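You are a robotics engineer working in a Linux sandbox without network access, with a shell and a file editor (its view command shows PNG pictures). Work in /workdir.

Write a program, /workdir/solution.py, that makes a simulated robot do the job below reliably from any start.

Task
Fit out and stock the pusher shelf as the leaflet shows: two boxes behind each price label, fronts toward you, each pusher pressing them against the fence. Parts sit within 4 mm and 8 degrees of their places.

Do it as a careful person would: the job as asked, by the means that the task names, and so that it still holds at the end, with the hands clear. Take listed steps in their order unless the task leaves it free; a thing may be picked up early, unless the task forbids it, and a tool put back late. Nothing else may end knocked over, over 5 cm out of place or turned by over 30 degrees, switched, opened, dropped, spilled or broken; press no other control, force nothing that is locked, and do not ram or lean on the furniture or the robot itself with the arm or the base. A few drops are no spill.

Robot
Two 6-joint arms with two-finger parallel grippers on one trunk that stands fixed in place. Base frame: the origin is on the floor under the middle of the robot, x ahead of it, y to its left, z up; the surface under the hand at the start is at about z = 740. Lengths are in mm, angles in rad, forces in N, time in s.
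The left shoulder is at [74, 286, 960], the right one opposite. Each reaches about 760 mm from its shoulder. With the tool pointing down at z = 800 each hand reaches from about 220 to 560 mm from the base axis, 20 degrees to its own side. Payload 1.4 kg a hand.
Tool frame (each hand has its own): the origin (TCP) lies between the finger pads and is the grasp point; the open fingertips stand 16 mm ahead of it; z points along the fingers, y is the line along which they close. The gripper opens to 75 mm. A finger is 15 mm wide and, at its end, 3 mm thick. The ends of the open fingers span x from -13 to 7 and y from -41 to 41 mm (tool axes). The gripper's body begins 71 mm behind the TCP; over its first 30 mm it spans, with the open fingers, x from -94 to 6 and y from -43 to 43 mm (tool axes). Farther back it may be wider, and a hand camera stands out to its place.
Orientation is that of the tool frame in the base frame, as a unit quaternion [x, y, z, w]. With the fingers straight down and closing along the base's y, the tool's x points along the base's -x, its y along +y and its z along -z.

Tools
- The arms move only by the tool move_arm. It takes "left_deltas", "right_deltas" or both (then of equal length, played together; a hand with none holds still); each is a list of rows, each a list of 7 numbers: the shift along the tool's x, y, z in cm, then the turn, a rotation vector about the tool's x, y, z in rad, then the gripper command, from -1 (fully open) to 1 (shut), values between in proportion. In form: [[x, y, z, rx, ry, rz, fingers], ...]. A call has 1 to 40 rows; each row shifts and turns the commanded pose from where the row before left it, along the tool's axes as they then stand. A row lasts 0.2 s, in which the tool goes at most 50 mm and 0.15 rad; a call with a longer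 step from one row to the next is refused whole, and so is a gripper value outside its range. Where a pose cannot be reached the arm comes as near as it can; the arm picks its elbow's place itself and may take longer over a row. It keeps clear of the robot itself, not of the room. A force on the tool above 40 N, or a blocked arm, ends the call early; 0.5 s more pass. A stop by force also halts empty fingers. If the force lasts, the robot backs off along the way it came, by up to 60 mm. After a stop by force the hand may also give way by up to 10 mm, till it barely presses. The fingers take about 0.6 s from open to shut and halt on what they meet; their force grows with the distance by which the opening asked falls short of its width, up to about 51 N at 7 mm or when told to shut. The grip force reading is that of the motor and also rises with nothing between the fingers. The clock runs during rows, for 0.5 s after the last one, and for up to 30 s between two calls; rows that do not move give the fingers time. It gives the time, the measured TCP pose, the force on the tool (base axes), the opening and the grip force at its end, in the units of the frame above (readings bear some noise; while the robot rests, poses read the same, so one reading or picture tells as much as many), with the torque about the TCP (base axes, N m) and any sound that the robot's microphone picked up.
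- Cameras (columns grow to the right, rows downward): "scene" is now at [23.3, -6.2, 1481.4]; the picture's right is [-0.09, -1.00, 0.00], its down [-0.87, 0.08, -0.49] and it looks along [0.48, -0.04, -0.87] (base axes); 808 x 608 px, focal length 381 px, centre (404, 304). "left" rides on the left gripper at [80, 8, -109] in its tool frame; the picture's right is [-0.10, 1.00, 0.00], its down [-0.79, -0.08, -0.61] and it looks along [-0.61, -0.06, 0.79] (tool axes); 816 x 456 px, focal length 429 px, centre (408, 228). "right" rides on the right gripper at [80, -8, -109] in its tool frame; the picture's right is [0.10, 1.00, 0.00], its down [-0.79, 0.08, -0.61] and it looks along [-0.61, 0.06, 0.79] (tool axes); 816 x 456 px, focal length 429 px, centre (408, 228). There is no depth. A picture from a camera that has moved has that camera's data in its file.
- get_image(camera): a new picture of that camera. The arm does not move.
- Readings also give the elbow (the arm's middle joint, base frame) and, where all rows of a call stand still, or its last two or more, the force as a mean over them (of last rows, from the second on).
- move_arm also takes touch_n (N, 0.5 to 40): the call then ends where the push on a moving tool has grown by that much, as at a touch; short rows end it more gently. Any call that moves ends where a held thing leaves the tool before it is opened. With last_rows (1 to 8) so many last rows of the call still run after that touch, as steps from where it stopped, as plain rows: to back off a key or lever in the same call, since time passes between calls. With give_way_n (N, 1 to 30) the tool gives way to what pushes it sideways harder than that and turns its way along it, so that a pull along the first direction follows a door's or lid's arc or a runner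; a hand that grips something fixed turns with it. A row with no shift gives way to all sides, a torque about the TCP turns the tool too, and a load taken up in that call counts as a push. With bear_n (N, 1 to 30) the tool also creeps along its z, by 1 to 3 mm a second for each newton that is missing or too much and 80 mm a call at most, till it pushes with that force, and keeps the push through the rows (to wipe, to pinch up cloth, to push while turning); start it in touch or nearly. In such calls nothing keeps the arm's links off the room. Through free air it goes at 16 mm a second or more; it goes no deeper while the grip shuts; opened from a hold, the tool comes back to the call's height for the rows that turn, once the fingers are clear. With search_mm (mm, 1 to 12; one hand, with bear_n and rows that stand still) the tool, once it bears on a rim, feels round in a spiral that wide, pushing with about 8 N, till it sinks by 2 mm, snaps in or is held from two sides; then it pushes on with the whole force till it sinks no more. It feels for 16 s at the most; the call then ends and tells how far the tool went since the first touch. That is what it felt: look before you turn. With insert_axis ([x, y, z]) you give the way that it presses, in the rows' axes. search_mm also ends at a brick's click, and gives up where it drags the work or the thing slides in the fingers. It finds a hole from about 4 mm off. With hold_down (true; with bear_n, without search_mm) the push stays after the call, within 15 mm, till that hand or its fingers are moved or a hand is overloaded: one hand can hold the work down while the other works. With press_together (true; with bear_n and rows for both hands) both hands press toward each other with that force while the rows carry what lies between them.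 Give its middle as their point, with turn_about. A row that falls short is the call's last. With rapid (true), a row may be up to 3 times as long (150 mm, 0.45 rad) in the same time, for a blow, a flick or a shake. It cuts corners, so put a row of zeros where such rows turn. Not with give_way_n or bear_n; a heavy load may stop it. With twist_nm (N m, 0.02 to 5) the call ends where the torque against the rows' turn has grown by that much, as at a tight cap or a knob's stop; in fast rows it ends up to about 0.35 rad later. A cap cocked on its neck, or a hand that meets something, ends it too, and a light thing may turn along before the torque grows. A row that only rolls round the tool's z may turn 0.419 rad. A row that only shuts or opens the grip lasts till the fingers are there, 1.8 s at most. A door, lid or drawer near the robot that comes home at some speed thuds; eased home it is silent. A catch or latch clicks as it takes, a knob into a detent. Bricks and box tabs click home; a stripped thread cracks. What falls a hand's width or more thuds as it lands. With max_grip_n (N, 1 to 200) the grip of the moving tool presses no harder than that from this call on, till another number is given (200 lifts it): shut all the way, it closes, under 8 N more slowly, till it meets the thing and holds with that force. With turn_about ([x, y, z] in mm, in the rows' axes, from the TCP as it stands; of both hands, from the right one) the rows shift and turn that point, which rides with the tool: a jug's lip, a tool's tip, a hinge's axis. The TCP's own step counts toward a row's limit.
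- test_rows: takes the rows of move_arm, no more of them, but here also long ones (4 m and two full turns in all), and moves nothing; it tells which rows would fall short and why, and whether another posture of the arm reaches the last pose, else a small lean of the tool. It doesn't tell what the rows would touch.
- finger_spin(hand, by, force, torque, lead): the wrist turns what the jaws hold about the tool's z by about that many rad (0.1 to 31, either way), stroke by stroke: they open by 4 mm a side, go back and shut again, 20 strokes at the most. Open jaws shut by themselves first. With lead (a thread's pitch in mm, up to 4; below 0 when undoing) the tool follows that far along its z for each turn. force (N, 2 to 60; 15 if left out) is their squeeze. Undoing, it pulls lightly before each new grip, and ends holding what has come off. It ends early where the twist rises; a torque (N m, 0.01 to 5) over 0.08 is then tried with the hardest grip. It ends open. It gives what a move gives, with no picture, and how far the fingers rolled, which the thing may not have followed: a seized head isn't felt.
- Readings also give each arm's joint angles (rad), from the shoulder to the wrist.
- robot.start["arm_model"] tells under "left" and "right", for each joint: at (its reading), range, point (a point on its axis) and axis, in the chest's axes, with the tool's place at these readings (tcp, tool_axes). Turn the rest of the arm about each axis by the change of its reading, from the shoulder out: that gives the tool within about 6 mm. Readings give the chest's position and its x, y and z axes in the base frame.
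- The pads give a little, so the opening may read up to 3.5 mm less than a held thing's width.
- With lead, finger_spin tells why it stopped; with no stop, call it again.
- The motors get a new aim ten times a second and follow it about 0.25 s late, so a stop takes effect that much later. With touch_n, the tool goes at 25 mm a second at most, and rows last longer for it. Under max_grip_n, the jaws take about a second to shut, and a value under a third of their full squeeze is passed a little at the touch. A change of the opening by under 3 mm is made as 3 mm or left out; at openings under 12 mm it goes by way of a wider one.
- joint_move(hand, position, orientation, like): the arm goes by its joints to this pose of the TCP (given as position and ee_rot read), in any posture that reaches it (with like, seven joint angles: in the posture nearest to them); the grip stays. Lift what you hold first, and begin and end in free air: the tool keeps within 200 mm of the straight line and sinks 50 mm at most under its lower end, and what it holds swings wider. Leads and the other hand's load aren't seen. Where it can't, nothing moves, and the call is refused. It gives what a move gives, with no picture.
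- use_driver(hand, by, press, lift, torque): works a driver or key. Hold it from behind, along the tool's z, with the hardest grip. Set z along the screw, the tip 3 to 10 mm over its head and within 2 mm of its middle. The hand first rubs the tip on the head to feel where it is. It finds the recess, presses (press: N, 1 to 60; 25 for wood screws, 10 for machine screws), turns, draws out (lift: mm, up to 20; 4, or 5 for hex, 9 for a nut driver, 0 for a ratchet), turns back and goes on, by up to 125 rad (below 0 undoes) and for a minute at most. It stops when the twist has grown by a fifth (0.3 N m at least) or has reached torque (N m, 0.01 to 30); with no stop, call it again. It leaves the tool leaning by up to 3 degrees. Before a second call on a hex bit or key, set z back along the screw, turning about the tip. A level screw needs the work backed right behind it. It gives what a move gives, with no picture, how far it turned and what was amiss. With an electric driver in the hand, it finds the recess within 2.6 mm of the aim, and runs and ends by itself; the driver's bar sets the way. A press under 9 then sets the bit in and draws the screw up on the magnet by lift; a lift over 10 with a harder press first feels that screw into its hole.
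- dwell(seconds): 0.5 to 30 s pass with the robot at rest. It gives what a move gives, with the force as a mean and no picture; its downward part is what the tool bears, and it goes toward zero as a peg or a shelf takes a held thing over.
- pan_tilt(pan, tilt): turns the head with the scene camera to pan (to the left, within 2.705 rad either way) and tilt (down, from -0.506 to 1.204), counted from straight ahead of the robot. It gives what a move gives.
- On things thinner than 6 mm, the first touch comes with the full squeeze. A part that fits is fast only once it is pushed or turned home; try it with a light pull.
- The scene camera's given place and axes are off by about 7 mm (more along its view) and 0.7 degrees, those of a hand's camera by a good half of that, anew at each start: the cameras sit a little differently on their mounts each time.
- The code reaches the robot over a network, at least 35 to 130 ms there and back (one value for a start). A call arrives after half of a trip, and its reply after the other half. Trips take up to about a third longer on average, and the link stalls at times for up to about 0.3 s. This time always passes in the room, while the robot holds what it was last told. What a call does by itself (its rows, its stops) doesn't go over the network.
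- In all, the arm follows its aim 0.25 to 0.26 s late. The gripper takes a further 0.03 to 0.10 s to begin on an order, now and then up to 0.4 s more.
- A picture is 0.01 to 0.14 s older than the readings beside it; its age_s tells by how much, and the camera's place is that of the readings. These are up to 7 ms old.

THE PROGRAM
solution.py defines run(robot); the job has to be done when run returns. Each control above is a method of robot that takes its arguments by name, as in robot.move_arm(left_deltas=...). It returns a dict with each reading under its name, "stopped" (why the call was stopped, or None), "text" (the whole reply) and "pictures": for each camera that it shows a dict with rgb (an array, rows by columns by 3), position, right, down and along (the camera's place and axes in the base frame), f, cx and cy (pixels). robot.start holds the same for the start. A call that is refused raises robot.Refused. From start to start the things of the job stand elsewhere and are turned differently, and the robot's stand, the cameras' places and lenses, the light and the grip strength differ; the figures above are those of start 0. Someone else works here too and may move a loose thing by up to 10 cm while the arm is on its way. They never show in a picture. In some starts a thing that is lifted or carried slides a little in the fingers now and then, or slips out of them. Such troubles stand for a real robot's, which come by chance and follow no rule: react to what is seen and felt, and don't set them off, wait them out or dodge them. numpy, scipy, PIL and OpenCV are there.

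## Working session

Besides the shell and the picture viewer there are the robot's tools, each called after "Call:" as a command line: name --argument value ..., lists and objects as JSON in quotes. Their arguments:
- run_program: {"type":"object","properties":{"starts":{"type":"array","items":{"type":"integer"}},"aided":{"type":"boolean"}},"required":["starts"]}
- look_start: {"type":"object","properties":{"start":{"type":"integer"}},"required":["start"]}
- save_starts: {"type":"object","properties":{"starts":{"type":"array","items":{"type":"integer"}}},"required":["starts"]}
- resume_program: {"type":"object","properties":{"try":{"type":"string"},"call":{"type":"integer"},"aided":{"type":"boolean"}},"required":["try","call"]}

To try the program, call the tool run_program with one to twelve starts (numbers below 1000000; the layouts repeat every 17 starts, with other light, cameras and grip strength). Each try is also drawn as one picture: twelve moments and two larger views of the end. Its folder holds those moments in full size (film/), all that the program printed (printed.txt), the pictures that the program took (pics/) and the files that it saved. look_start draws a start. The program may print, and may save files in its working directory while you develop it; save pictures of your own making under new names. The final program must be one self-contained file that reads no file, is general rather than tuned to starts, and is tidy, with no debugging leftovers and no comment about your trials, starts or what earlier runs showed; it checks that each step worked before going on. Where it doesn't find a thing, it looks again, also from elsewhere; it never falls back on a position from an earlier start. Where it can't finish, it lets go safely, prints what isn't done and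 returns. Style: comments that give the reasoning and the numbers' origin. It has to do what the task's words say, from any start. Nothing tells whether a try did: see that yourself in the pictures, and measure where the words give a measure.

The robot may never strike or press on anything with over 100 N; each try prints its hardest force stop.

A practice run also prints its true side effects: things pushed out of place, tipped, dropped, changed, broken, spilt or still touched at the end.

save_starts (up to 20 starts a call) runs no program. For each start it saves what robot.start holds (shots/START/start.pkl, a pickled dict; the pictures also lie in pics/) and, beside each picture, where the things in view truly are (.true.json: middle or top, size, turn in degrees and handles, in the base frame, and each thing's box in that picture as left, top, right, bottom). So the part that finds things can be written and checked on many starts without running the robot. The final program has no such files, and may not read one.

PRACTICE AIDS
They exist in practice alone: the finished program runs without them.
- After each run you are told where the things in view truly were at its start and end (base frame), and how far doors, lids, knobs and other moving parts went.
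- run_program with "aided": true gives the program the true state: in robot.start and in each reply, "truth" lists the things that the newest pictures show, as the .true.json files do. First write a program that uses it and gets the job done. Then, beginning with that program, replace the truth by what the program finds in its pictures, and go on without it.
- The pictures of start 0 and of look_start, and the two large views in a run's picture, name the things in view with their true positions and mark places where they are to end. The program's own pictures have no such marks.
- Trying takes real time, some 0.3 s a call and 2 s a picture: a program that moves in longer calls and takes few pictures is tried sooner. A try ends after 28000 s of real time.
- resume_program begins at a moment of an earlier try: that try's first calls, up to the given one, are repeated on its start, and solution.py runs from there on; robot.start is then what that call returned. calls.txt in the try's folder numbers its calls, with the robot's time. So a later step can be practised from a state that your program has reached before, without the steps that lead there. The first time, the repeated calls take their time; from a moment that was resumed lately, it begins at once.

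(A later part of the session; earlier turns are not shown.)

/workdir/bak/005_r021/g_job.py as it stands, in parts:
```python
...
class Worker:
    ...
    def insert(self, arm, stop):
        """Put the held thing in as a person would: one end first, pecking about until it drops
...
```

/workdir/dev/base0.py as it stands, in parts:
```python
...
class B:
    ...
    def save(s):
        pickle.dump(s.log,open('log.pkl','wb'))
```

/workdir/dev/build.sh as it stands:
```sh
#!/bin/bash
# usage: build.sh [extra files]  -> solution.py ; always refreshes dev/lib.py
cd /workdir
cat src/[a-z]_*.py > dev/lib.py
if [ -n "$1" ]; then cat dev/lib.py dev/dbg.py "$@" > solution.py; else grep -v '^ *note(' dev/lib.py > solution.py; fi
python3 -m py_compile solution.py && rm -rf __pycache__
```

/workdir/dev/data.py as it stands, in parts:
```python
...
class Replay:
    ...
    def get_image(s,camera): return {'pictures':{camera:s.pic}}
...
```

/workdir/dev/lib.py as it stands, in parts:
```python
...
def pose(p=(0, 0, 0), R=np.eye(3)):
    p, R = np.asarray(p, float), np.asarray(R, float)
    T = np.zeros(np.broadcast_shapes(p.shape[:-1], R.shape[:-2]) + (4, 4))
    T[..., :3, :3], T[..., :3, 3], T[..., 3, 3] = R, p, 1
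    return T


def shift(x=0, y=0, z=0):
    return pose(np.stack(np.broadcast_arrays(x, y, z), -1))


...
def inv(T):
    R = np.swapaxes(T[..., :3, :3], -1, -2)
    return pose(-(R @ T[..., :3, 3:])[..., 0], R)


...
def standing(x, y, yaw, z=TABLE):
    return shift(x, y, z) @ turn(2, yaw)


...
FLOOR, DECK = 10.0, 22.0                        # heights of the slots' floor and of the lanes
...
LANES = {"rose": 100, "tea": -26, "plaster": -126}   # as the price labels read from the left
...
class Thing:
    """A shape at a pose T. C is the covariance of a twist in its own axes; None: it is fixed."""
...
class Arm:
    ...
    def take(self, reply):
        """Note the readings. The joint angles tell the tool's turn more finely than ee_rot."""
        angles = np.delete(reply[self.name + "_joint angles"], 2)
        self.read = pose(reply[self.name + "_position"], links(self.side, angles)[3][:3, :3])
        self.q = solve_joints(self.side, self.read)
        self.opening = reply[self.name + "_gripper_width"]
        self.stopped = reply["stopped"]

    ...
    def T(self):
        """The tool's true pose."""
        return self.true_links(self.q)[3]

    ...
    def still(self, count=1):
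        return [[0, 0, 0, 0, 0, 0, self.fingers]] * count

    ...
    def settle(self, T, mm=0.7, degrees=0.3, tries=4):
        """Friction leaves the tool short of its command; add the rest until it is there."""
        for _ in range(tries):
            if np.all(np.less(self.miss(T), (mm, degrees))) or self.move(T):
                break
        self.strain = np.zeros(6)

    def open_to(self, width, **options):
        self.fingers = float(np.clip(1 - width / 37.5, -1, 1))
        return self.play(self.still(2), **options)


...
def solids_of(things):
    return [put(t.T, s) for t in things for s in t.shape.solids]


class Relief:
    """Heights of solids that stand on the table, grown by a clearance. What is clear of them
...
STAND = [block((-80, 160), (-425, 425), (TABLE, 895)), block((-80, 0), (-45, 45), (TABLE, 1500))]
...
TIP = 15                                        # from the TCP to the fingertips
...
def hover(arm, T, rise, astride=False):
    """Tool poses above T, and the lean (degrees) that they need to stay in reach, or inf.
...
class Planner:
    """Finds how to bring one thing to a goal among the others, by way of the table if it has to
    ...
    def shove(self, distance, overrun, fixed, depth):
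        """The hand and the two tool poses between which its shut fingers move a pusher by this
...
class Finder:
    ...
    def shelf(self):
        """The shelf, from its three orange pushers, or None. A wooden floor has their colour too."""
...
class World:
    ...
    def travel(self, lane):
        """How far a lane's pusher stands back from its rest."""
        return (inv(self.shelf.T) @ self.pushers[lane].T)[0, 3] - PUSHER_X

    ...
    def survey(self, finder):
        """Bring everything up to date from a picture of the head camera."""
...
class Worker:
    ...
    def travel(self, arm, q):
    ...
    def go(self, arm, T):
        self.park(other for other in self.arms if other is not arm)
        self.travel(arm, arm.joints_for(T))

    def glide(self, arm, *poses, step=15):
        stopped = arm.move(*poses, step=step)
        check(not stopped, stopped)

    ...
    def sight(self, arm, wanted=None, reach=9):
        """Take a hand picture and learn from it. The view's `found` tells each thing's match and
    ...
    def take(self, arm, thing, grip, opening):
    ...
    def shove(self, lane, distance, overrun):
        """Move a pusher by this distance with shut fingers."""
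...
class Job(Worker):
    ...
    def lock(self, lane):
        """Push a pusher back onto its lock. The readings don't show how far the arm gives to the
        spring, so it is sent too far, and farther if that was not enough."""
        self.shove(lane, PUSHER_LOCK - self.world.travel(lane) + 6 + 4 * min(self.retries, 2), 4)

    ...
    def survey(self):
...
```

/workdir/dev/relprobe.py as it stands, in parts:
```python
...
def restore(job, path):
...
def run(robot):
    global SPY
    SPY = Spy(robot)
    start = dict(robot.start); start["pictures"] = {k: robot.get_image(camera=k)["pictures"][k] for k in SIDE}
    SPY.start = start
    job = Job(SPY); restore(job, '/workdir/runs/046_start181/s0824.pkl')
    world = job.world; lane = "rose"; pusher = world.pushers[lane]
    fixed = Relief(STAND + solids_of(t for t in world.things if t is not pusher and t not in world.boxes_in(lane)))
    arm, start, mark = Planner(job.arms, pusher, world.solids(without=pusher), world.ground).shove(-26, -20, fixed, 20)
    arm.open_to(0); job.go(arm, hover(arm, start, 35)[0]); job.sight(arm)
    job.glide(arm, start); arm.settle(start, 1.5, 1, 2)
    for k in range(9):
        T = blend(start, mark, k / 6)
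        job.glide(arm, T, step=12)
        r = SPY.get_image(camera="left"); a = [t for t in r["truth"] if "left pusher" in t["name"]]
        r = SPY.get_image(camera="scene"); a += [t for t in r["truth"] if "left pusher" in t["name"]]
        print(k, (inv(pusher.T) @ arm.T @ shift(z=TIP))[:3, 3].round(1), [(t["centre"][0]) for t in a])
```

Call:
run_program --starts '[182,183,184,185,186,187,188,190,192,194,197,198]'

```text
start 182: the program ran to its end; ended at 1371 s after 907 calls; force stops 0; side effects: none; picture: runs/049_start182/film.png
truly, at the start (base frame, mm): shelf divider middle [379.0, -240.0, 773.0], turned -78.0 degrees; shelf divider middle [392.0, -305.0, 773.0], turned -83.0 degrees; shelf divider middle [460.0, -363.0, 773.0], turned -88.0 degrees; shelf divider middle [344.0, -434.0, 773.0], turned -76.0 degrees; front fence middle [319.0, 3.0, 763.0], turned -90.0 degrees; rose soap box middle [262.0, 284.0, 781.0], turned -72.0 degrees; rose soap box middle [444.0, 269.0, 781.0], turned -84.0 degrees; tea soap box middle [368.0, 297.0, 781.0], turned -97.0 degrees; tea soap box middle [560.0, 371.0, 781.0], turned 115.0 degrees; plaster box middle [295.0, 451.0, 785.0], turned -110.0 degrees; plaster box middle [394.0, 449.0, 785.0], turned 26.0 degrees; price strip middle [260.0, 17.0, 755.0], turned 79.0 degrees; right pusher middle [406.0, -126.0, 788.0], slid to -0.0 (shut 0.0, open 135.0); left pusher middle [406.0, 100.0, 788.0], slid to -0.0 (shut 0.0, open 135.0); middle pusher middle [406.0, -26.0, 788.0], slid to -0.0 (shut 0.0, open 135.0)
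truly, at the end (base frame, mm): shelf divider middle [480.0, -163.0, 783.0], turned -90.0 degrees; shelf divider middle [480.0, -89.0, 783.0], turned -90.0 degrees; shelf divider middle [480.0, 37.0, 783.0], turned -90.0 degrees; shelf divider middle [480.0, 163.0, 783.0], turned 90.0 degrees; front fence middle [386.0, 0.0, 773.0], turned -90.0 degrees; rose soap box middle [452.0, 100.0, 803.0], turned -90.0 degrees; rose soap box middle [409.0, 98.0, 803.0], turned -90.0 degrees; tea soap box middle [452.0, -29.0, 803.0], turned -90.0 degrees; tea soap box middle [409.0, -29.0, 803.0], turned -90.0 degrees; plaster box middle [448.0, -127.0, 807.0], turned -90.0 degrees; plaster box middle [408.0, -124.0, 807.0], turned -90.0 degrees; price strip middle [365.0, 0.0, 765.0], turned -90.0 degrees
truly, parts that move: right pusher slides from 0 (shut) to 135 (open) mm: -0 at the start, -0 to 135 on the way, 72.4 at the end; left pusher slides from 0 (shut) to 135 (open) mm: -0 at the start, -0 to 134.6 on the way, 76.5 at the end; middle pusher slides from 0 (shut) to 135 (open) mm: -0 at the start, -0 to 135 on the way, 76.5 at the end
back rose box: the rose is not where it was
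back rose box: the rose has slipped out of the fingers
The shelf is fitted out and stocked.

start 183: the program ran to its end; ended at 1145 s after 764 calls; force stops 0; side effects: none; picture: runs/049_start183/film.png
truly, at the start (base frame, mm): shelf divider middle [423.0, -276.0, 773.0], turned -84.0 degrees; shelf divider middle [413.0, -325.0, 773.0], turned -92.0 degrees; shelf divider middle [421.0, -410.0, 773.0], turned -105.0 degrees; shelf divider middle [252.0, -491.0, 773.0], turned -92.0 degrees; front fence middle [265.0, -46.0, 763.0], turned -88.0 degrees; rose soap box middle [252.0, 217.0, 781.0], turned -92.0 degrees; rose soap box middle [384.0, 210.0, 781.0], turned -91.0 degrees; tea soap box middle [323.0, 230.0, 781.0], turned -92.0 degrees; tea soap box middle [498.0, 257.0, 781.0], turned 2.0 degrees; plaster box middle [210.0, 339.0, 785.0], turned -85.0 degrees; plaster box middle [282.0, 387.0, 785.0], turned -115.0 degrees; price strip middle [222.0, -129.0, 755.0], turned -88.0 degrees; right pusher middle [356.0, -176.0, 788.0], slid to -0.0 (shut 0.0, open 135.0); left pusher middle [356.0, 50.0, 788.0], slid to -0.0 (shut 0.0, open 135.0); middle pusher middle [356.0, -76.0, 788.0], slid to -0.0 (shut 0.0, open 135.0); leaflet middle [688.0, -49.0, 873.0], turned -93.0 degrees
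truly, at the end (base frame, mm): shelf divider middle [429.0, -213.0, 783.0], turned -90.0 degrees; shelf divider middle [430.0, -13.0, 783.0], turned -90.0 degrees; shelf divider middle [430.0, 113.0, 783.0], turned -90.0 degrees; shelf divider middle [430.0, -139.0, 783.0], turned -90.0 degrees; front fence middle [336.0, -50.0, 773.0], turned -90.0 degrees; rose soap box middle [360.0, 47.0, 803.0], turned -90.0 degrees; rose soap box middle [402.0, 48.0, 803.0], turned -90.0 degrees; tea soap box middle [401.0, -76.0, 803.0], turned -90.0 degrees; tea soap box middle [359.0, -78.0, 803.0], turned -90.0 degrees; plaster box middle [398.0, -176.0, 807.0], turned -90.0 degrees; plaster box middle [358.0, -179.0, 807.0], turned -90.0 degrees; price strip middle [315.0, -51.0, 765.0], turned -90.0 degrees
truly, parts that move: right pusher slides from 0 (shut) to 135 (open) mm: -0 at the start, -0 to 135 on the way, 72.4 at the end; left pusher slides from 0 (shut) to 135 (open) mm: -0 at the start, -0 to 134.9 on the way, 76.5 at the end; middle pusher slides from 0 (shut) to 135 (open) mm: -0 at the start, -0 to 135 on the way, 76.5 at the end
The shelf is fitted out and stocked.

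start 184: the program ran to its end; ended at 1335 s after 879 calls; force stops 0; side effects: none; picture: runs/049_start184/film.png
truly, at the start (base frame, mm): shelf divider middle [436.0, -138.0, 773.0], turned -87.0 degrees; shelf divider middle [428.0, -197.0, 773.0], turned -76.0 degrees; shelf divider middle [395.0, -261.0, 773.0], turned -94.0 degrees; shelf divider middle [448.0, -340.0, 773.0], turned -114.0 degrees; front fence middle [367.0, 90.0, 763.0], turned -94.0 degrees; rose soap box middle [356.0, 361.0, 781.0], turned -95.0 degrees; rose soap box middle [497.0, 391.0, 781.0], turned -86.0 degrees; tea soap box middle [420.0, 367.0, 781.0], turned -90.0 degrees; tea soap box middle [663.0, 441.0, 781.0], turned 104.0 degrees; plaster box middle [420.0, 527.0, 785.0], turned 150.0 degrees; plaster box middle [519.0, 521.0, 785.0], turned -117.0 degrees; price strip middle [286.0, 44.0, 755.0], turned 91.0 degrees; right pusher middle [456.0, -26.0, 788.0], slid to -0.0 (shut 0.0, open 135.0); middle pusher middle [456.0, 74.0, 788.0], slid to -0.0 (shut 0.0, open 135.0); left pusher middle [456.0, 200.0, 788.0], slid to -0.0 (shut 0.0, open 135.0)
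truly, at the end (base frame, mm): shelf divider middle [530.0, 263.0, 783.0], turned -90.0 degrees; shelf divider middle [530.0, -63.0, 783.0], turned -90.0 degrees; shelf divider middle [530.0, 137.0, 783.0], turned 90.0 degrees; shelf divider middle [530.0, 11.0, 783.0], turned -90.0 degrees; front fence middle [436.0, 100.0, 773.0], turned 90.0 degrees; rose soap box middle [502.0, 199.0, 803.0], turned -90.0 degrees; rose soap box middle [460.0, 200.0, 803.0], turned -90.0 degrees; tea soap box middle [459.0, 74.0, 803.0], turned -90.0 degrees; tea soap box middle [502.0, 71.0, 803.0], turned -90.0 degrees; plaster box middle [458.0, -29.0, 807.0], turned -90.0 degrees; plaster box middle [498.0, -24.0, 807.0], turned -90.0 degrees; price strip middle [415.0, 100.0, 765.0], turned -90.0 degrees
truly, parts that move: right pusher slides from 0 (shut) to 135 (open) mm: -0 at the start, -0 to 135 on the way, 72.4 at the end; middle pusher slides from 0 (shut) to 135 (open) mm: -0 at the start, -0 to 135 on the way, 76.5 at the end; left pusher slides from 0 (shut) to 135 (open) mm: -0 at the start, -0 to 135 on the way, 76.5 at the end
The shelf is fitted out and stocked.

start 185: the program ran to its end; ended at 1413 s after 987 calls; force stops 0; side effects: none; picture: runs/049_start185/film.png
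truly, at the start (base frame, mm): shelf divider middle [444.0, -190.0, 773.0], turned -85.0 degrees; shelf divider middle [494.0, -260.0, 773.0], turned -94.0 degrees; shelf divider middle [338.0, -315.0, 773.0], turned -89.0 degrees; shelf divider middle [311.0, -392.0, 773.0], turned -99.0 degrees; front fence middle [313.0, 114.0, 763.0], turned -90.0 degrees; rose soap box middle [247.0, 232.0, 781.0], turned -92.0 degrees; rose soap box middle [472.0, 341.0, 781.0], turned -84.0 degrees; tea soap box middle [376.0, 320.0, 781.0], turned 103.0 degrees; tea soap box middle [558.0, 330.0, 781.0], turned -67.0 degrees; plaster box middle [322.0, 474.0, 785.0], turned 159.0 degrees; plaster box middle [483.0, 505.0, 785.0], turned -101.0 degrees; price strip middle [267.0, -121.0, 755.0], turned 87.0 degrees; left pusher middle [406.0, 150.0, 788.0], slid to -0.0 (shut 0.0, open 135.0); right pusher middle [406.0, -76.0, 788.0], slid to -0.0 (shut 0.0, open 135.0); middle pusher middle [406.0, 24.0, 788.0], slid to -0.0 (shut 0.0, open 135.0)
truly, at the end (base frame, mm): shelf divider middle [480.0, 87.0, 783.0], turned -90.0 degrees; shelf divider middle [480.0, -39.0, 783.0], turned -90.0 degrees; shelf divider middle [480.0, 213.0, 783.0], turned 90.0 degrees; shelf divider middle [480.0, -113.0, 783.0], turned -90.0 degrees; front fence middle [386.0, 49.0, 773.0], turned -90.0 degrees; rose soap box middle [409.0, 147.0, 803.0], turned -90.0 degrees; rose soap box middle [452.0, 149.0, 803.0], turned -90.0 degrees; tea soap box middle [409.0, 25.0, 803.0], turned -90.0 degrees; tea soap box middle [451.0, 22.0, 803.0], turned -90.0 degrees; plaster box middle [408.0, -77.0, 807.0], turned -90.0 degrees; plaster box middle [448.0, -79.0, 807.0], turned -90.0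 degrees; price strip middle [365.0, 50.0, 765.0], turned -90.0 degrees
truly, parts that move: left pusher slides from 0 (shut) to 135 (open) mm: -0 at the start, -0 to 135 on the way, 76.5 at the end; right pusher slides from 0 (shut) to 135 (open) mm: -0 at the start, -0 to 135 on the way, 72.4 at the end; middle pusher slides from 0 (shut) to 135 (open) mm: -0 at the start, -0 to 135 on the way, 76.5 at the end
divider 2: the divider did not find its way in
back tea box: the fingers met something
The shelf is fitted out and stocked.

start 186: the program ran to its end; ended at 1455 s after 960 calls; force stops 0; side effects: none; picture: runs/049_start186/film.png
truly, at the start (base frame, mm): shelf divider middle [556.0, -300.0, 773.0], turned -90.0 degrees; shelf divider middle [523.0, -355.0, 773.0], turned -105.0 degrees; shelf divider middle [577.0, -470.0, 773.0], turned -98.0 degrees; front fence middle [422.0, 17.0, 763.0], turned -90.0 degrees; rose soap box middle [372.0, 252.0, 781.0], turned -86.0 degrees; rose soap box middle [540.0, 315.0, 781.0], turned -89.0 degrees; tea soap box middle [459.0, 282.0, 781.0], turned 66.0 degrees; tea soap box middle [715.0, 287.0, 781.0], turned 87.0 degrees; plaster box middle [460.0, 452.0, 785.0], turned -124.0 degrees; plaster box middle [619.0, 385.0, 785.0], turned -122.0 degrees; price strip middle [362.0, -164.0, 755.0], turned -80.0 degrees; right pusher middle [506.0, -126.0, 788.0], slid to -0.0 (shut 0.0, open 135.0); middle pusher middle [506.0, -26.0, 788.0], slid to -0.0 (shut 0.0, open 135.0); left pusher middle [506.0, 100.0, 788.0], slid to -0.0 (shut 0.0, open 135.0)
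truly, at the end (base frame, mm): shelf divider middle [580.0, -163.0, 783.0], turned -90.0 degrees; shelf divider middle [580.0, -89.0, 783.0], turned -90.0 degrees; shelf divider middle [581.0, 163.0, 783.0], turned 90.0 degrees; shelf divider middle [581.0, 37.0, 783.0], turned -90.0 degrees; front fence middle [486.0, 0.0, 773.0], turned -90.0 degrees; rose soap box middle [509.0, 98.0, 803.0], turned -90.0 degrees; rose soap box middle [552.0, 98.0, 803.0], turned -90.0 degrees; tea soap box middle [509.0, -28.0, 803.0], turned -90.0 degrees; tea soap box middle [552.0, -24.0, 803.0], turned -90.0 degrees; plaster box middle [508.0, -128.0, 807.0], turned -90.0 degrees; plaster box middle [548.0, -124.0, 807.0], turned -90.0 degrees; price strip middle [465.0, 0.0, 765.0], turned -90.0 degrees
truly, parts that move: right pusher slides from 0 (shut) to 135 (open) mm: -0 at the start, -0 to 135 on the way, 72.4 at the end; middle pusher slides from 0 (shut) to 135 (open) mm: -0 at the start, -0 to 135 on the way, 76.5 at the end; left pusher slides from 0 (shut) to 135 (open) mm: -0 at the start, -0 to 135 on the way, 76.5 at the end
back plaster box: the plaster has swung round in the fingers
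The shelf is fitted out and stocked.

start 187: the program ran to its end; ended at 1255 s after 830 calls; force stops 0; side effects: none; picture: runs/049_start187/film.png
truly, at the start (base frame, mm): shelf divider middle [461.0, -290.0, 773.0], turned -95.0 degrees; shelf divider middle [360.0, -353.0, 773.0], turned -80.0 degrees; shelf divider middle [430.0, -412.0, 773.0], turned -87.0 degrees; shelf divider middle [427.0, -508.0, 773.0], turned -80.0 degrees; front fence middle [381.0, -72.0, 763.0], turned -89.0 degrees; rose soap box middle [302.0, 168.0, 781.0], turned -88.0 degrees; rose soap box middle [491.0, 240.0, 781.0], turned -101.0 degrees; tea soap box middle [377.0, 250.0, 781.0], turned -82.0 degrees; tea soap box middle [641.0, 254.0, 781.0], turned 92.0 degrees; plaster box middle [431.0, 363.0, 785.0], turned -84.0 degrees; plaster box middle [555.0, 397.0, 785.0], turned -116.0 degrees; price strip middle [314.0, -143.0, 755.0], turned -95.0 degrees; right pusher middle [456.0, -176.0, 788.0], slid to -0.0 (shut 0.0, open 135.0); left pusher middle [456.0, 50.0, 788.0], slid to -0.0 (shut 0.0, open 135.0); middle pusher middle [456.0, -76.0, 788.0], slid to -0.0 (shut 0.0, open 135.0)
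truly, at the end (base frame, mm): shelf divider middle [530.0, -13.0, 783.0], turned -90.0 degrees; shelf divider middle [530.0, -214.0, 783.0], turned -90.0 degrees; shelf divider middle [530.0, -140.0, 783.0], turned -90.0 degrees; shelf divider middle [530.0, 113.0, 783.0], turned -90.0 degrees; front fence middle [436.0, -50.0, 773.0], turned -90.0 degrees; rose soap box middle [459.0, 49.0, 803.0], turned -90.0 degrees; rose soap box middle [502.0, 48.0, 803.0], turned -90.0 degrees; tea soap box middle [459.0, -77.0, 803.0], turned -90.0 degrees; tea soap box middle [502.0, -75.0, 803.0], turned -90.0 degrees; plaster box middle [458.0, -177.0, 807.0], turned -90.0 degrees; plaster box middle [498.0, -177.0, 807.0], turned -90.0 degrees; price strip middle [415.0, -50.0, 765.0], turned -90.0 degrees
truly, parts that move: right pusher slides from 0 (shut) to 135 (open) mm: -0 at the start, -0 to 135 on the way, 72.4 at the end; left pusher slides from 0 (shut) to 135 (open) mm: -0 at the start, -0 to 135 on the way, 76.5 at the end; middle pusher slides from 0 (shut) to 135 (open) mm: -0 at the start, -0 to 135 on the way, 76.5 at the end
The shelf is fitted out and stocked.

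start 188: the program ran to its end; ended at 1426 s after 954 calls; force stops 0; side effects: none; picture: runs/049_start188/film.png
truly, at the start (base frame, mm): shelf divider middle [525.0, -135.0, 773.0], turned -105.0 degrees; shelf divider middle [586.0, -219.0, 773.0], turned -88.0 degrees; shelf divider middle [408.0, -242.0, 773.0], turned -68.0 degrees; shelf divider middle [585.0, -344.0, 773.0], turned -90.0 degrees; front fence middle [392.0, 151.0, 763.0], turned -87.0 degrees; rose soap box middle [369.0, 401.0, 781.0], turned -62.0 degrees; rose soap box middle [562.0, 401.0, 781.0], turned -89.0 degrees; tea soap box middle [470.0, 365.0, 781.0], turned -80.0 degrees; tea soap box middle [662.0, 416.0, 781.0], turned -60.0 degrees; plaster box middle [446.0, 546.0, 785.0], turned -114.0 degrees; plaster box middle [567.0, 565.0, 785.0], turned -87.0 degrees; price strip middle [334.0, 14.0, 755.0], turned 87.0 degrees; right pusher middle [506.0, -26.0, 788.0], slid to -0.0 (shut 0.0, open 135.0); middle pusher middle [506.0, 74.0, 788.0], slid to -0.0 (shut 0.0, open 135.0); left pusher middle [506.0, 200.0, 788.0], slid to -0.0 (shut 0.0, open 135.0)
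truly, at the end (base frame, mm): shelf divider middle [580.0, 263.0, 783.0], turned -90.0 degrees; shelf divider middle [580.0, -63.0, 783.0], turned -90.0 degrees; shelf divider middle [580.0, 137.0, 783.0], turned 90.0 degrees; shelf divider middle [580.0, 11.0, 783.0], turned -90.0 degrees; front fence middle [486.0, 100.0, 773.0], turned 90.0 degrees; rose soap box middle [509.0, 200.0, 803.0], turned -90.0 degrees; rose soap box middle [552.0, 199.0, 803.0], turned -90.0 degrees; tea soap box middle [509.0, 76.0, 803.0], turned -90.0 degrees; tea soap box middle [552.0, 73.0, 803.0], turned -90.0 degrees; plaster box middle [508.0, -27.0, 807.0], turned -90.0 degrees; plaster box middle [548.0, -24.0, 807.0], turned -90.0 degrees; price strip middle [465.0, 100.0, 765.0], turned -90.0 degrees
truly, parts that move: right pusher slides from 0 (shut) to 135 (open) mm: -0 at the start, -0 to 135 on the way, 72.4 at the end; middle pusher slides from 0 (shut) to 135 (open) mm: -0 at the start, -0 to 135 on the way, 76.5 at the end; left pusher slides from 0 (shut) to 135 (open) mm: -0 at the start, -0 to 135 on the way, 76.5 at the end
divider 1: the fingers met something
back tea box: the fingers met something
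back tea box: the tea is not where it was
The shelf is fitted out and stocked.

start 190: the program ran to its end; ended at 1401 s after 872 calls; force stops 0; side effects: none; picture: runs/049_start190/film.png
truly, at the start (base frame, mm): shelf divider middle [545.0, -296.0, 773.0], turned -85.0 degrees; shelf divider middle [365.0, -318.0, 773.0], turned -98.0 degrees; shelf divider middle [412.0, -394.0, 773.0], turned -86.0 degrees; shelf divider middle [379.0, -481.0, 773.0], turned -80.0 degrees; front fence middle [351.0, -8.0, 763.0], turned -89.0 degrees; rose soap box middle [329.0, 241.0, 781.0], turned -94.0 degrees; rose soap box middle [525.0, 220.0, 781.0], turned -95.0 degrees; tea soap box middle [418.0, 240.0, 781.0], turned -114.0 degrees; tea soap box middle [657.0, 222.0, 781.0], turned -121.0 degrees; plaster box middle [411.0, 422.0, 785.0], turned -75.0 degrees; plaster box middle [530.0, 347.0, 785.0], turned 21.0 degrees; price strip middle [268.0, 162.0, 755.0], turned 90.0 degrees; middle pusher middle [456.0, -76.0, 788.0], slid to -0.0 (shut 0.0, open 135.0); right pusher middle [456.0, -176.0, 788.0], slid to -0.0 (shut 0.0, open 135.0); left pusher middle [456.0, 50.0, 788.0], slid to -0.0 (shut 0.0, open 135.0)
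truly, at the end (base frame, mm): shelf divider middle [530.0, -13.0, 783.0], turned -90.0 degrees; shelf divider middle [529.0, -213.0, 783.0], turned -90.0 degrees; shelf divider middle [530.0, -139.0, 783.0], turned -90.0 degrees; shelf divider middle [530.0, 113.0, 783.0], turned -90.0 degrees; front fence middle [436.0, -51.0, 773.0], turned -90.0 degrees; rose soap box middle [459.0, 48.0, 803.0], turned -90.0 degrees; rose soap box middle [502.0, 52.0, 803.0], turned -90.0 degrees; tea soap box middle [459.0, -78.0, 803.0], turned -90.0 degrees; tea soap box middle [501.0, -73.0, 803.0], turned -90.0 degrees; plaster box middle [458.0, -177.0, 807.0], turned -90.0 degrees; plaster box middle [498.0, -175.0, 807.0], turned -90.0 degrees; price strip middle [415.0, -49.0, 765.0], turned -90.0 degrees
truly, parts that move: middle pusher slides from 0 (shut) to 135 (open) mm: -0 at the start, -0 to 135 on the way, 76.5 at the end; right pusher slides from 0 (shut) to 135 (open) mm: -0 at the start, -0 to 135 on the way, 72.4 at the end; left pusher slides from 0 (shut) to 135 (open) mm: -0 at the start, -0 to 135 on the way, 76.5 at the end
The shelf is fitted out and stocked.

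start 192: the program ran to its end; ended at 1447 s after 939 calls; force stops 0; side effects: none; picture: runs/049_start192/film.png
truly, at the start (base frame, mm): shelf divider middle [566.0, -184.0, 773.0], turned -104.0 degrees; shelf divider middle [432.0, -254.0, 773.0], turned -97.0 degrees; shelf divider middle [526.0, -300.0, 773.0], turned -90.0 degrees; shelf divider middle [605.0, -410.0, 773.0], turned -96.0 degrees; front fence middle [384.0, -28.0, 763.0], turned -90.0 degrees; rose soap box middle [367.0, 363.0, 781.0], turned -85.0 degrees; rose soap box middle [559.0, 320.0, 781.0], turned 91.0 degrees; tea soap box middle [448.0, 318.0, 781.0], turned -93.0 degrees; tea soap box middle [670.0, 322.0, 781.0], turned -82.0 degrees; plaster box middle [437.0, 506.0, 785.0], turned -78.0 degrees; plaster box middle [631.0, 444.0, 785.0], turned -91.0 degrees; price strip middle [323.0, 117.0, 755.0], turned 84.0 degrees; right pusher middle [506.0, -76.0, 788.0], slid to -0.0 (shut 0.0, open 135.0); middle pusher middle [506.0, 24.0, 788.0], slid to -0.0 (shut 0.0, open 135.0); left pusher middle [506.0, 150.0, 788.0], slid to -0.0 (shut 0.0, open 135.0)
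truly, at the end (base frame, mm): shelf divider middle [580.0, -113.0, 783.0], turned -90.0 degrees; shelf divider middle [580.0, 213.0, 783.0], turned 90.0 degrees; shelf divider middle [580.0, -39.0, 783.0], turned -90.0 degrees; shelf divider middle [580.0, 87.0, 783.0], turned -90.0 degrees; front fence middle [486.0, 50.0, 773.0], turned -90.0 degrees; rose soap box middle [509.0, 150.0, 803.0], turned -90.0 degrees; rose soap box middle [551.0, 149.0, 803.0], turned -90.0 degrees; tea soap box middle [509.0, 24.0, 803.0], turned -90.0 degrees; tea soap box middle [551.0, 24.0, 803.0], turned -90.0 degrees; plaster box middle [508.0, -78.0, 807.0], turned -90.0 degrees; plaster box middle [548.0, -75.0, 807.0], turned -90.0 degrees; price strip middle [465.0, 50.0, 765.0], turned -90.0 degrees
truly, parts that move: right pusher slides from 0 (shut) to 135 (open) mm: -0 at the start, -0 to 135 on the way, 72.4 at the end; middle pusher slides from 0 (shut) to 135 (open) mm: -0 at the start, -0 to 135 on the way, 76.5 at the end; left pusher slides from 0 (shut) to 135 (open) mm: -0 at the start, -0 to 134.9 on the way, 76.5 at the end
back plaster box: the fingers met something
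The shelf is fitted out and stocked.

start 194: the program ran to its end; ended at 1449 s after 905 calls; force stops 0; side effects: none; picture: runs/049_start194/film.png
truly, at the start (base frame, mm): shelf divider middle [576.0, -231.0, 773.0], turned -79.0 degrees; shelf divider middle [571.0, -309.0, 773.0], turned -94.0 degrees; shelf divider middle [472.0, -359.0, 773.0], turned -92.0 degrees; shelf divider middle [530.0, -443.0, 773.0], turned -66.0 degrees; front fence middle [426.0, -33.0, 763.0], turned -92.0 degrees; rose soap box middle [359.0, 276.0, 781.0], turned -76.0 degrees; rose soap box middle [536.0, 297.0, 781.0], turned -83.0 degrees; tea soap box middle [445.0, 286.0, 781.0], turned -80.0 degrees; tea soap box middle [709.0, 312.0, 781.0], turned -117.0 degrees; plaster box middle [399.0, 421.0, 785.0], turned -89.0 degrees; plaster box middle [579.0, 429.0, 785.0], turned -95.0 degrees; price strip middle [337.0, -26.0, 755.0], turned 87.0 degrees; right pusher middle [506.0, -126.0, 788.0], slid to -0.0 (shut 0.0, open 135.0); middle pusher middle [506.0, -26.0, 788.0], slid to -0.0 (shut 0.0, open 135.0); left pusher middle [506.0, 100.0, 788.0], slid to -0.0 (shut 0.0, open 135.0)
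truly, at the end (base frame, mm): shelf divider middle [579.0, -164.0, 783.0], turned -90.0 degrees; shelf divider middle [580.0, -90.0, 783.0], turned -90.0 degrees; shelf divider middle [580.0, 163.0, 783.0], turned 90.0 degrees; shelf divider middle [580.0, 37.0, 783.0], turned -90.0 degrees; front fence middle [486.0, 0.0, 773.0], turned -90.0 degrees; rose soap box middle [509.0, 97.0, 803.0], turned -90.0 degrees; rose soap box middle [552.0, 98.0, 803.0], turned -90.0 degrees; tea soap box middle [510.0, -28.0, 803.0], turned -90.0 degrees; tea soap box middle [552.0, -29.0, 803.0], turned -90.0 degrees; plaster box middle [508.0, -129.0, 807.0], turned -90.0 degrees; plaster box middle [548.0, -127.0, 807.0], turned -90.0 degrees; price strip middle [465.0, 0.0, 765.0], turned -90.0 degrees
truly, parts that move: right pusher slides from 0 (shut) to 135 (open) mm: -0 at the start, -0 to 135 on the way, 72.4 at the end; middle pusher slides from 0 (shut) to 135 (open) mm: -0 at the start, -0 to 135 on the way, 76.5 at the end; left pusher slides from 0 (shut) to 135 (open) mm: -0 at the start, -0 to 135 on the way, 76.5 at the end
back rose box: the rose has slipped out of the fingers
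The shelf is fitted out and stocked.

start 197: the program ran to its end; ended at 1513 s after 976 calls; force stops 0; side effects: none; picture: runs/049_start197/film.png
truly, at the start (base frame, mm): shelf divider middle [469.0, -314.0, 773.0], turned -94.0 degrees; shelf divider middle [527.0, -397.0, 773.0], turned -72.0 degrees; shelf divider middle [494.0, -476.0, 773.0], turned -88.0 degrees; shelf divider middle [559.0, -563.0, 773.0], turned -70.0 degrees; front fence middle [406.0, -99.0, 763.0], turned -82.0 degrees; rose soap box middle [378.0, 149.0, 781.0], turned -106.0 degrees; rose soap box middle [552.0, 197.0, 781.0], turned -80.0 degrees; tea soap box middle [469.0, 182.0, 781.0], turned -94.0 degrees; tea soap box middle [651.0, 233.0, 781.0], turned 94.0 degrees; plaster box middle [469.0, 351.0, 785.0], turned 169.0 degrees; plaster box middle [562.0, 340.0, 785.0], turned -98.0 degrees; price strip middle [325.0, -217.0, 755.0], turned 88.0 degrees; right pusher middle [506.0, -226.0, 788.0], slid to -0.0 (shut 0.0, open 135.0); middle pusher middle [506.0, -126.0, 788.0], slid to -0.0 (shut 0.0, open 135.0); left pusher middle [506.0, 0.0, 788.0], slid to -0.0 (shut 0.0, open 135.0)
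truly, at the end (base frame, mm): shelf divider middle [580.0, -190.0, 783.0], turned -90.0 degrees; shelf divider middle [580.0, 63.0, 783.0], turned -90.0 degrees; shelf divider middle [580.0, -64.0, 783.0], turned -90.0 degrees; shelf divider middle [580.0, -263.0, 783.0], turned -90.0 degrees; front fence middle [486.0, -100.0, 773.0], turned -90.0 degrees; rose soap box middle [509.0, 0.0, 803.0], turned -90.0 degrees; rose soap box middle [552.0, -3.0, 803.0], turned -90.0 degrees; tea soap box middle [551.0, -129.0, 803.0], turned -90.0 degrees; tea soap box middle [509.0, -125.0, 803.0], turned -90.0 degrees; plaster box middle [508.0, -227.0, 807.0], turned -90.0 degrees; plaster box middle [548.0, -227.0, 807.0], turned -90.0 degrees; price strip middle [465.0, -101.0, 765.0], turned -90.0 degrees
truly, parts that move: right pusher slides from 0 (shut) to 135 (open) mm: -0 at the start, -0 to 135 on the way, 72.4 at the end; middle pusher slides from 0 (shut) to 135 (open) mm: -0 at the start, -0 to 135 on the way, 76.5 at the end; left pusher slides from 0 (shut) to 135 (open) mm: -0 at the start, -0 to 135 on the way, 76.5 at the end
front tea box: the tea has slipped out of the fingers
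front tea box: the fingers met something
The shelf is fitted out and stocked.

start 198: the program ran to its end; ended at 1443 s after 920 calls; force stops 0; side effects: none; picture: runs/049_start198/film.png
truly, at the start (base frame, mm): shelf divider middle [460.0, -208.0, 773.0], turned -92.0 degrees; shelf divider middle [495.0, -247.0, 773.0], turned -93.0 degrees; shelf divider middle [452.0, -305.0, 773.0], turned -102.0 degrees; shelf divider middle [505.0, -381.0, 773.0], turned -99.0 degrees; front fence middle [407.0, 22.0, 763.0], turned -85.0 degrees; rose soap box middle [364.0, 312.0, 781.0], turned -105.0 degrees; rose soap box middle [548.0, 319.0, 781.0], turned -96.0 degrees; tea soap box middle [455.0, 323.0, 781.0], turned -75.0 degrees; tea soap box middle [668.0, 318.0, 781.0], turned -13.0 degrees; plaster box middle [365.0, 475.0, 785.0], turned -60.0 degrees; plaster box middle [534.0, 455.0, 785.0], turned -63.0 degrees; price strip middle [332.0, 39.0, 755.0], turned -91.0 degrees; left pusher middle [506.0, 150.0, 788.0], slid to -0.0 (shut 0.0, open 135.0)
truly, at the end (base frame, mm): shelf divider middle [580.0, 87.0, 783.0], turned 90.0 degrees; shelf divider middle [580.0, -113.0, 783.0], turned -90.0 degrees; shelf divider middle [580.0, 213.0, 783.0], turned 90.0 degrees; shelf divider middle [580.0, -39.0, 783.0], turned -90.0 degrees; front fence middle [486.0, 50.0, 773.0], turned -90.0 degrees; rose soap box middle [552.0, 151.0, 803.0], turned -90.0 degrees; rose soap box middle [509.0, 151.0, 803.0], turned -90.0 degrees; tea soap box middle [509.0, 23.0, 803.0], turned -90.0 degrees; tea soap box middle [551.0, 25.0, 803.0], turned -90.0 degrees; plaster box middle [508.0, -74.0, 807.0], turned -90.0 degrees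; plaster box middle [548.0, -75.0, 807.0], turned -90.0 degrees; price strip middle [465.0, 50.0, 765.0], turned -90.0 degrees
truly, parts that move: left pusher slides from 0 (shut) to 135 (open) mm: -0 at the start, -0 to 135 on the way, 76.5 at the end; middle pusher slides from 0 (shut) to 135 (open) mm: -0 at the start, -0 to 135 on the way, 76.5 at the end; right pusher slides from 0 (shut) to 135 (open) mm: -0 at the start, -0 to 135 on the way, 72.4 at the end
release the rose pusher: the pusher is still locked
release the rose pusher: the pusher is still locked
release the rose pusher: the pusher is still locked
The shelf is fitted out and stocked.
```

```bash
cd /workdir; ls runs/048_start181/pics/*left.png | xargs -n1 basename | tr '\n' ' '; python3 - <<'E'
import sys,glob;sys.path.insert(0,'/workdir/dev')
from PIL import Image
f=sorted(glob.glob('/workdir/runs/048_start181/pics/*_left.png'))[2:8]
W,H=400,330
o=Image.new('RGB',(W*3,H*2))
for k,p in enumerate(f): o.paste(Image.open(p).convert('RGB').crop((240,126,640,456)),(W*(k%3),H*(k//3)))
o.save('/tmp/m.png')
E
```

```text
884_left.png 891_left.png 896_left.png 899_left.png 902_left.png 905_left.png 908_left.png 911_left.png 914_left.png 917_left.png 920_left.png 
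```

View /tmp/m.png

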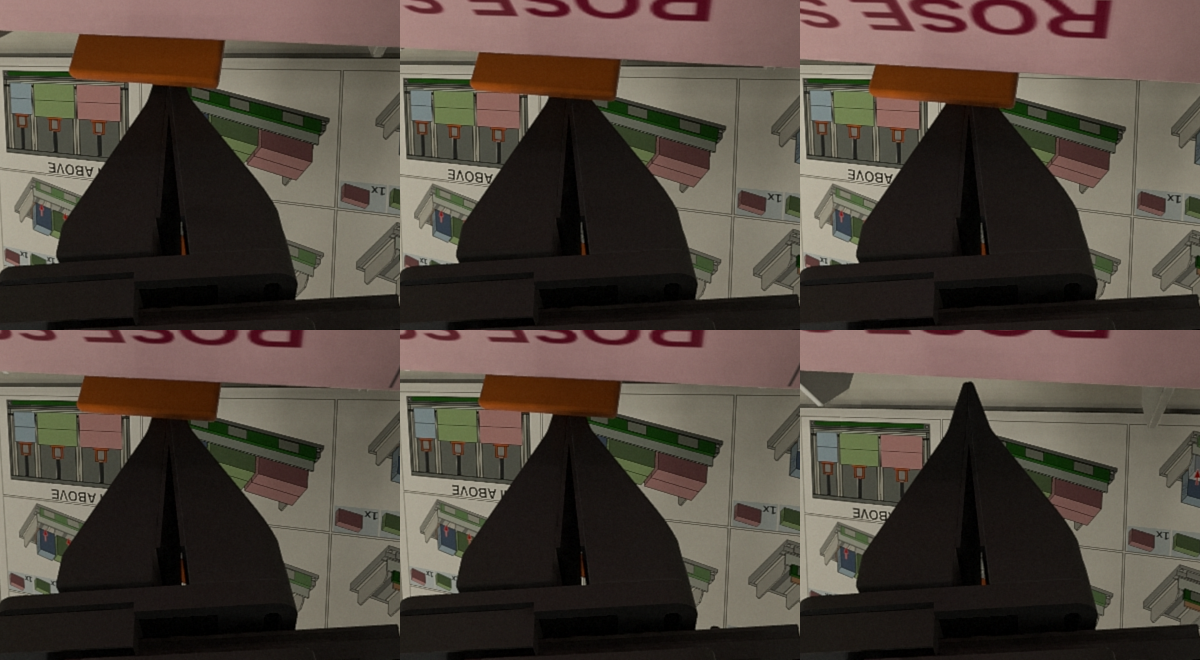

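```bash
cd /workdir; grep -n "STEP" runs/046_start181/log.txt | sed -n 7,14p; ls runs/046_start181/s0[45]*.pkl | xargs -n1 basename | tr '\n' ' '; python3 - <<'E'
s=open('/workdir/dev/relprobe.py').read()
s=s[:s.index("    job = Job(SPY); restore")]+'''    job = Job(SPY); restore(job, STATE)
    world = job.world
    ghosts = {k: [Thing(k, world.shelf.T @ standing(x, y, -np.pi / 2, DECK)) for x in (7.5, 68)] for k, y in LANES.items()}
    job.survey()
    for lane, distance, dip, step, depth in VARIANTS:
        pusher = world.pushers[lane]
        for job.retries in range(4):
            if world.travel(lane) > 128: break
            job.lock(lane); job.survey()
        rest = [t for t in world.things if t is not pusher] + [g for k in LANES if k != lane for g in ghosts[k]]
        planner = Planner(job.arms, pusher, STAND + solids_of(rest + ghosts[lane]), world.ground)
        plan = planner.shove(distance, -20, Relief(STAND + solids_of(rest)), depth)
        if not plan: print(lane, distance, dip, step, depth, "no plan"); continue
        arm, start, mark = plan
        along = -world.shelf.T[:3, 0]
        arm.open_to(0); job.go(arm, hover(arm, start, 35)[0]); job.sight(arm)
        job.glide(arm, start); arm.settle(start, 1.5, 1, 2)
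        tips = []
        for _ in range(4):
            job.glide(arm, shift(z=-dip) @ mark, step=step)
            tips.append((inv(pusher.T) @ arm.T @ shift(z=TIP))[[0, 2], 3].round(0).tolist())
            if (mark - arm.T)[:3, 3] @ along < 2: break
        SPY.get_image(camera=arm.name); pic = SPY.calls
        job.glide(arm, pose(-12 * along) @ arm.T, hover(arm, pose(-12 * along) @ arm.T, 35)[0])
        job.survey()
        print(lane, distance, dip, step, depth, arm.name[0], (inv(pusher.T) @ start)[:3, 2].round(1), tips, "FREE" if world.travel(lane) < 100 else "locked", pic)
'''
open('/workdir/dev/relprobe2.py','w').write(s)
E
```

```text
140:[319 532] STEP fence
160:[361 589] STEP price strip
176:[397 637] STEP lock the rose pusher
183:[413 666] STEP lock the rose pusher
191:[429 695] STEP lock the tea pusher
199:[447 726] STEP lock the plaster pusher
205:[463 753] STEP front tea box
229:[510 816] STEP front plaster box
s0413.pkl s0429.pkl s0447.pkl s0463.pkl s0510.pkl s0548.pkl 
```

```bash
cd /workdir; cat > dev/relcfg.py <<'E'

STATE = '/workdir/runs/046_start181/s0463.pkl'
VARIANTS = [(l, *v) for l in ("rose", "tea") for v in [(-26, 0, 12, 20), (-32, 0, 12, 20), (-44, 0, 12, 20), (-32, 10, 12, 20), (-32, 0, 4, 20), (-32, 0, 12, 28)] for _ in range(2)]
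E
dev/build.sh dev/log.py dev/relprobe2.py dev/relcfg.py
```

```text
(no output)
```

Call:
resume_program --try "046_start181" --call 463 --aided true

```text
start 181: the program crashed; ended at 1430 s after 354 calls; force stops 1, the hardest at 40 N; side effects: none; picture: runs/050_start181/film.png
truly, at the start (base frame, mm): shelf divider middle [460.0, -208.0, 773.0], turned -92.0 degrees; shelf divider middle [495.0, -247.0, 773.0], turned -93.0 degrees; shelf divider middle [451.0, -305.0, 773.0], turned -102.0 degrees; shelf divider middle [505.0, -381.0, 773.0], turned -99.0 degrees; front fence middle [407.0, 22.0, 763.0], turned -85.0 degrees; rose soap box middle [364.0, 312.0, 781.0], turned -105.0 degrees; rose soap box middle [548.0, 319.0, 781.0], turned -96.0 degrees; tea soap box middle [455.0, 322.0, 781.0], turned -75.0 degrees; tea soap box middle [668.0, 318.0, 781.0], turned -13.0 degrees; plaster box middle [365.0, 475.0, 785.0], turned -60.0 degrees; plaster box middle [534.0, 455.0, 785.0], turned -63.0 degrees; price strip middle [332.0, 39.0, 755.0], turned -91.0 degrees; right pusher middle [506.0, -76.0, 788.0], slid to -0.0 (shut 0.0, open 135.0); middle pusher middle [506.0, 24.0, 788.0], slid to -0.0 (shut 0.0, open 135.0); left pusher middle [506.0, 150.0, 788.0], slid to -0.0 (shut 0.0, open 135.0)
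truly, at the end (base frame, mm): shelf divider middle [580.0, 87.0, 783.0], turned 90.0 degrees; shelf divider middle [579.0, -113.0, 783.0], turned -90.0 degrees; shelf divider middle [580.0, 213.0, 783.0], turned 90.0 degrees; shelf divider middle [580.0, -39.0, 783.0], turned -90.0 degrees; front fence middle [487.0, 50.0, 773.0], turned -90.0 degrees; rose soap box middle [364.0, 312.0, 781.0], turned -105.0 degrees; rose soap box middle [548.0, 319.0, 781.0], turned -96.0 degrees; tea soap box middle [455.0, 322.0, 781.0], turned -75.0 degrees; tea soap box middle [668.0, 318.0, 781.0], turned -13.0 degrees; plaster box middle [365.0, 475.0, 785.0], turned -60.0 degrees; plaster box middle [534.0, 455.0, 785.0], turned -63.0 degrees; price strip middle [465.0, 50.0, 765.0], turned -90.0 degrees; middle pusher middle [640.0, 24.0, 788.0], slid to 134.6 (shut 0.0, open 135.0); right pusher middle [640.0, -76.0, 788.0], slid to 134.5 (shut 0.0, open 135.0); left pusher middle [506.0, 150.0, 788.0], slid to -0.0 (shut 0.0, open 135.0); leaflet middle [877.0, 164.0, 873.0], turned -84.0 degrees
truly, parts that move: right pusher slides from 0 (shut) to 135 (open) mm: -0 at the start, -0 to 135 on the way, 134.5 at the end; middle pusher slides from 0 (shut) to 135 (open) mm: -0 at the start, -0 to 135 on the way, 134.6 at the end; left pusher slides from 0 (shut) to 135 (open) mm: -0 at the start, -0 to 135 on the way, -0 at the end
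rose -26 0 12 20 l [ 0.5 -0.3 -0.9] [[-5.0, 71.0]] locked 10
rose -26 0 12 20 l [ 0.5 -0.3 -0.9] [[-1.0, 75.0], [9.0, 86.0], [-14.0, 70.0]] FREE 25
rose -32 0 12 20 l [ 0.2 -0.5 -0.8] [[-8.0, 77.0], [3.0, 87.0], [-38.0, 60.0]] FREE 59
rose -32 0 12 20 l [ 0.2 -0.5 -0.8] [[-7.0, 81.0], [2.0, 89.0], [-36.0, 56.0]] FREE 91
rose -44 0 12 20 l [ 0.2 -0.5 -0.8] [[-22.0, 73.0], [-32.0, 69.0]] FREE 121
rose -44 0 12 20 l [ 0.2 -0.5 -0.8] [[-12.0, 91.0], [-8.0, 96.0], [-27.0, 94.0]] FREE 152
rose -32 10 12 20 l [ 0.2 -0.5 -0.8] [[-13.0, 64.0]] locked 180
rose -32 10 12 20 l [ 0.2 -0.5 -0.8] [[-14.0, 58.0]] locked 198
rose -32 0 4 20 l [ 0.2 -0.5 -0.8] [[-15.0, 71.0]] FREE 214
rose -32 0 4 20 l [ 0.2 -0.5 -0.8] [[-16.0, 73.0]] FREE 247
rose -32 0 12 28 l [ 0.5 -0.3 -0.9] [[-11.0, 59.0]] locked 278
rose -32 0 12 28 l [ 0.5 -0.3 -0.9] [[-13.0, 54.0]] FREE 294
tea -26 0 12 20 l [ 0.3 -0.5 -0.8] [[-20.0, 54.0]] FREE 310
tea -26 0 12 20 l [ 0.3 -0.5 -0.8] [[-11.0, 62.0]] locked 344
Traceback (most recent call last):
  File "solution.py", line 2503, in run
    arm.open_to(0); job.go(arm, hover(arm, start, 35)[0]); job.sight(arm)
                    ~~~~~~^^^^^^^^^^^^^^^^^^^^^^^^^^^^^^^
  File "solution.py", line 1740, in go
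    self.travel(arm, arm.joints_for(T))
    ~~~~~~~~~~~^^^^^^^^^^^^^^^^^^^^^^^^
  File "solution.py", line 1731, in travel
    check(not stopped, stopped)
    ~~~~~^^^^^^^^^^^^^^^^^^^^^^
  File "solution.py", line 609, in check
    raise Trouble(trouble)
<run_path>.Trouble: stopped in row 1 (left hand): the force on the tool passed its limit at 40 N (the readings are from after the stop); the commanded pose is now the measured one
```

```bash
cd /workdir; tail -12 runs/050_start181/log.txt | cut -c1-200; python3 - <<'E'
import sys,glob
from PIL import Image
f=sorted(glob.glob('/workdir/runs/050_start181/pics/*_left.png'),key=lambda p:int(p.split('/')[-1].split('_')[0]))
print([p.split('/')[-1][:-9] for p in f])
E
grep -n get_image runs/050_start181/calls.txt | tail -50 | awk '{printf "%s ", $1}'
```

```text
[324 1377] shove left [-3.51  1.18 -4.36]
[325 1378] shove left [-2.56  0.95 -3.06]
[326 1379] shove left [-2.92  0.98 -4.01]
[328 1382]    rss 299
[330 1384]    RESTING 1.3
[334 1391] survey: pushers [np.float64(0.0), np.float64(134.5), np.float64(134.5)] missing []
[337 1403]    RESTING 0.7
[339 1404]   look l sh0.65/267 pu0.61/253 pu0.67/22 di0.67/152 di0.70/219 di0.74/25 fe0.49/199 st0.91/53 corr [-0.37  0.09  0.26  0.02 -0.14 -0.08]  w=0.0
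[345 1410]    rss 299
[348 1416] survey: pushers [np.float64(0.0), np.float64(134.5), np.float64(134.5)] missing []
[351 1429]    RESTING 13.4
[352 1430]    SAID stopped in row 1 (left hand): the force on the tool passed its limit at 40 N (the readings are from after the stop); the commanded pose is now the measured one ['stopped in row 1 (l
['512', '519', '523', '532', '538', '549', '565', '572', '580', '597', '604', '612', '628', '634', '642', '658', '665', '673', '688', '693', '706', '711', '723', '727', '736', '755', '760', '768', '786', '791', '802', '807', '818', '823', '834', '852', '857']
517:517 524:524 528:528 532:532 544:544 549:549 556:556 560:560 564:564 574:574 580:580 586:586 590:590 594:594 605:605 610:610 617:617 621:621 625:625 635:635 640:640 645:645 652:652 658:658 663:663 671:671 675:675 679:679 684:684 688:688 702:702 707:707 712:712 716:716 720:720 731:731 738:738 743:743 749:749 754:754 759:759 765:765 770:770 775:775 782:782 786:786 799:799 804:804 809:809 813:813 
```

```bash
cd /workdir; python3 - <<'E'
s=open('/workdir/dev/relprobe2.py').read()
a=s.index("        for _ in range(4):\n            job.glide(arm, shift(z=-dip)"); b=s.index("        SPY.get_image(camera=arm.name)")
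s=s[:a]+'''        job.glide(arm, shift(z=-dip) @ mark, step=step)
        for _ in range(6):
            r = SPY.get_image(camera=arm.name); seen = [t["centre"][0] for t in r["truth"] if t["name"] == {"rose": "left pusher", "tea": "middle pusher"}[lane]]
            tip = (inv(pusher.T) @ arm.T @ shift(z=TIP))[[0, 2], 3].round(0).tolist(); q = arm.q.round(2)
            r = SPY.move_arm(left_deltas=arm.still(1)); arm.take(r)
            print("   ", tip, seen, q, np.round(r["left_contact_force"]))
'''+s[b:]
open('/workdir/dev/relprobe3.py','w').write(s)
E
cat > dev/relcfg.py <<'E'

STATE = '/workdir/runs/046_start181/s0463.pkl'
VARIANTS = [("rose", -32, 10, 12, 20), ("rose", -32, 0, 12, 20), ("rose", -26, 0, 12, 20), ("tea", -26, 0, 12, 20), ("tea", -26, 0, 12, 20)]
E
dev/build.sh dev/log.py dev/relprobe3.py dev/relcfg.py
```

```text
(no output)
```

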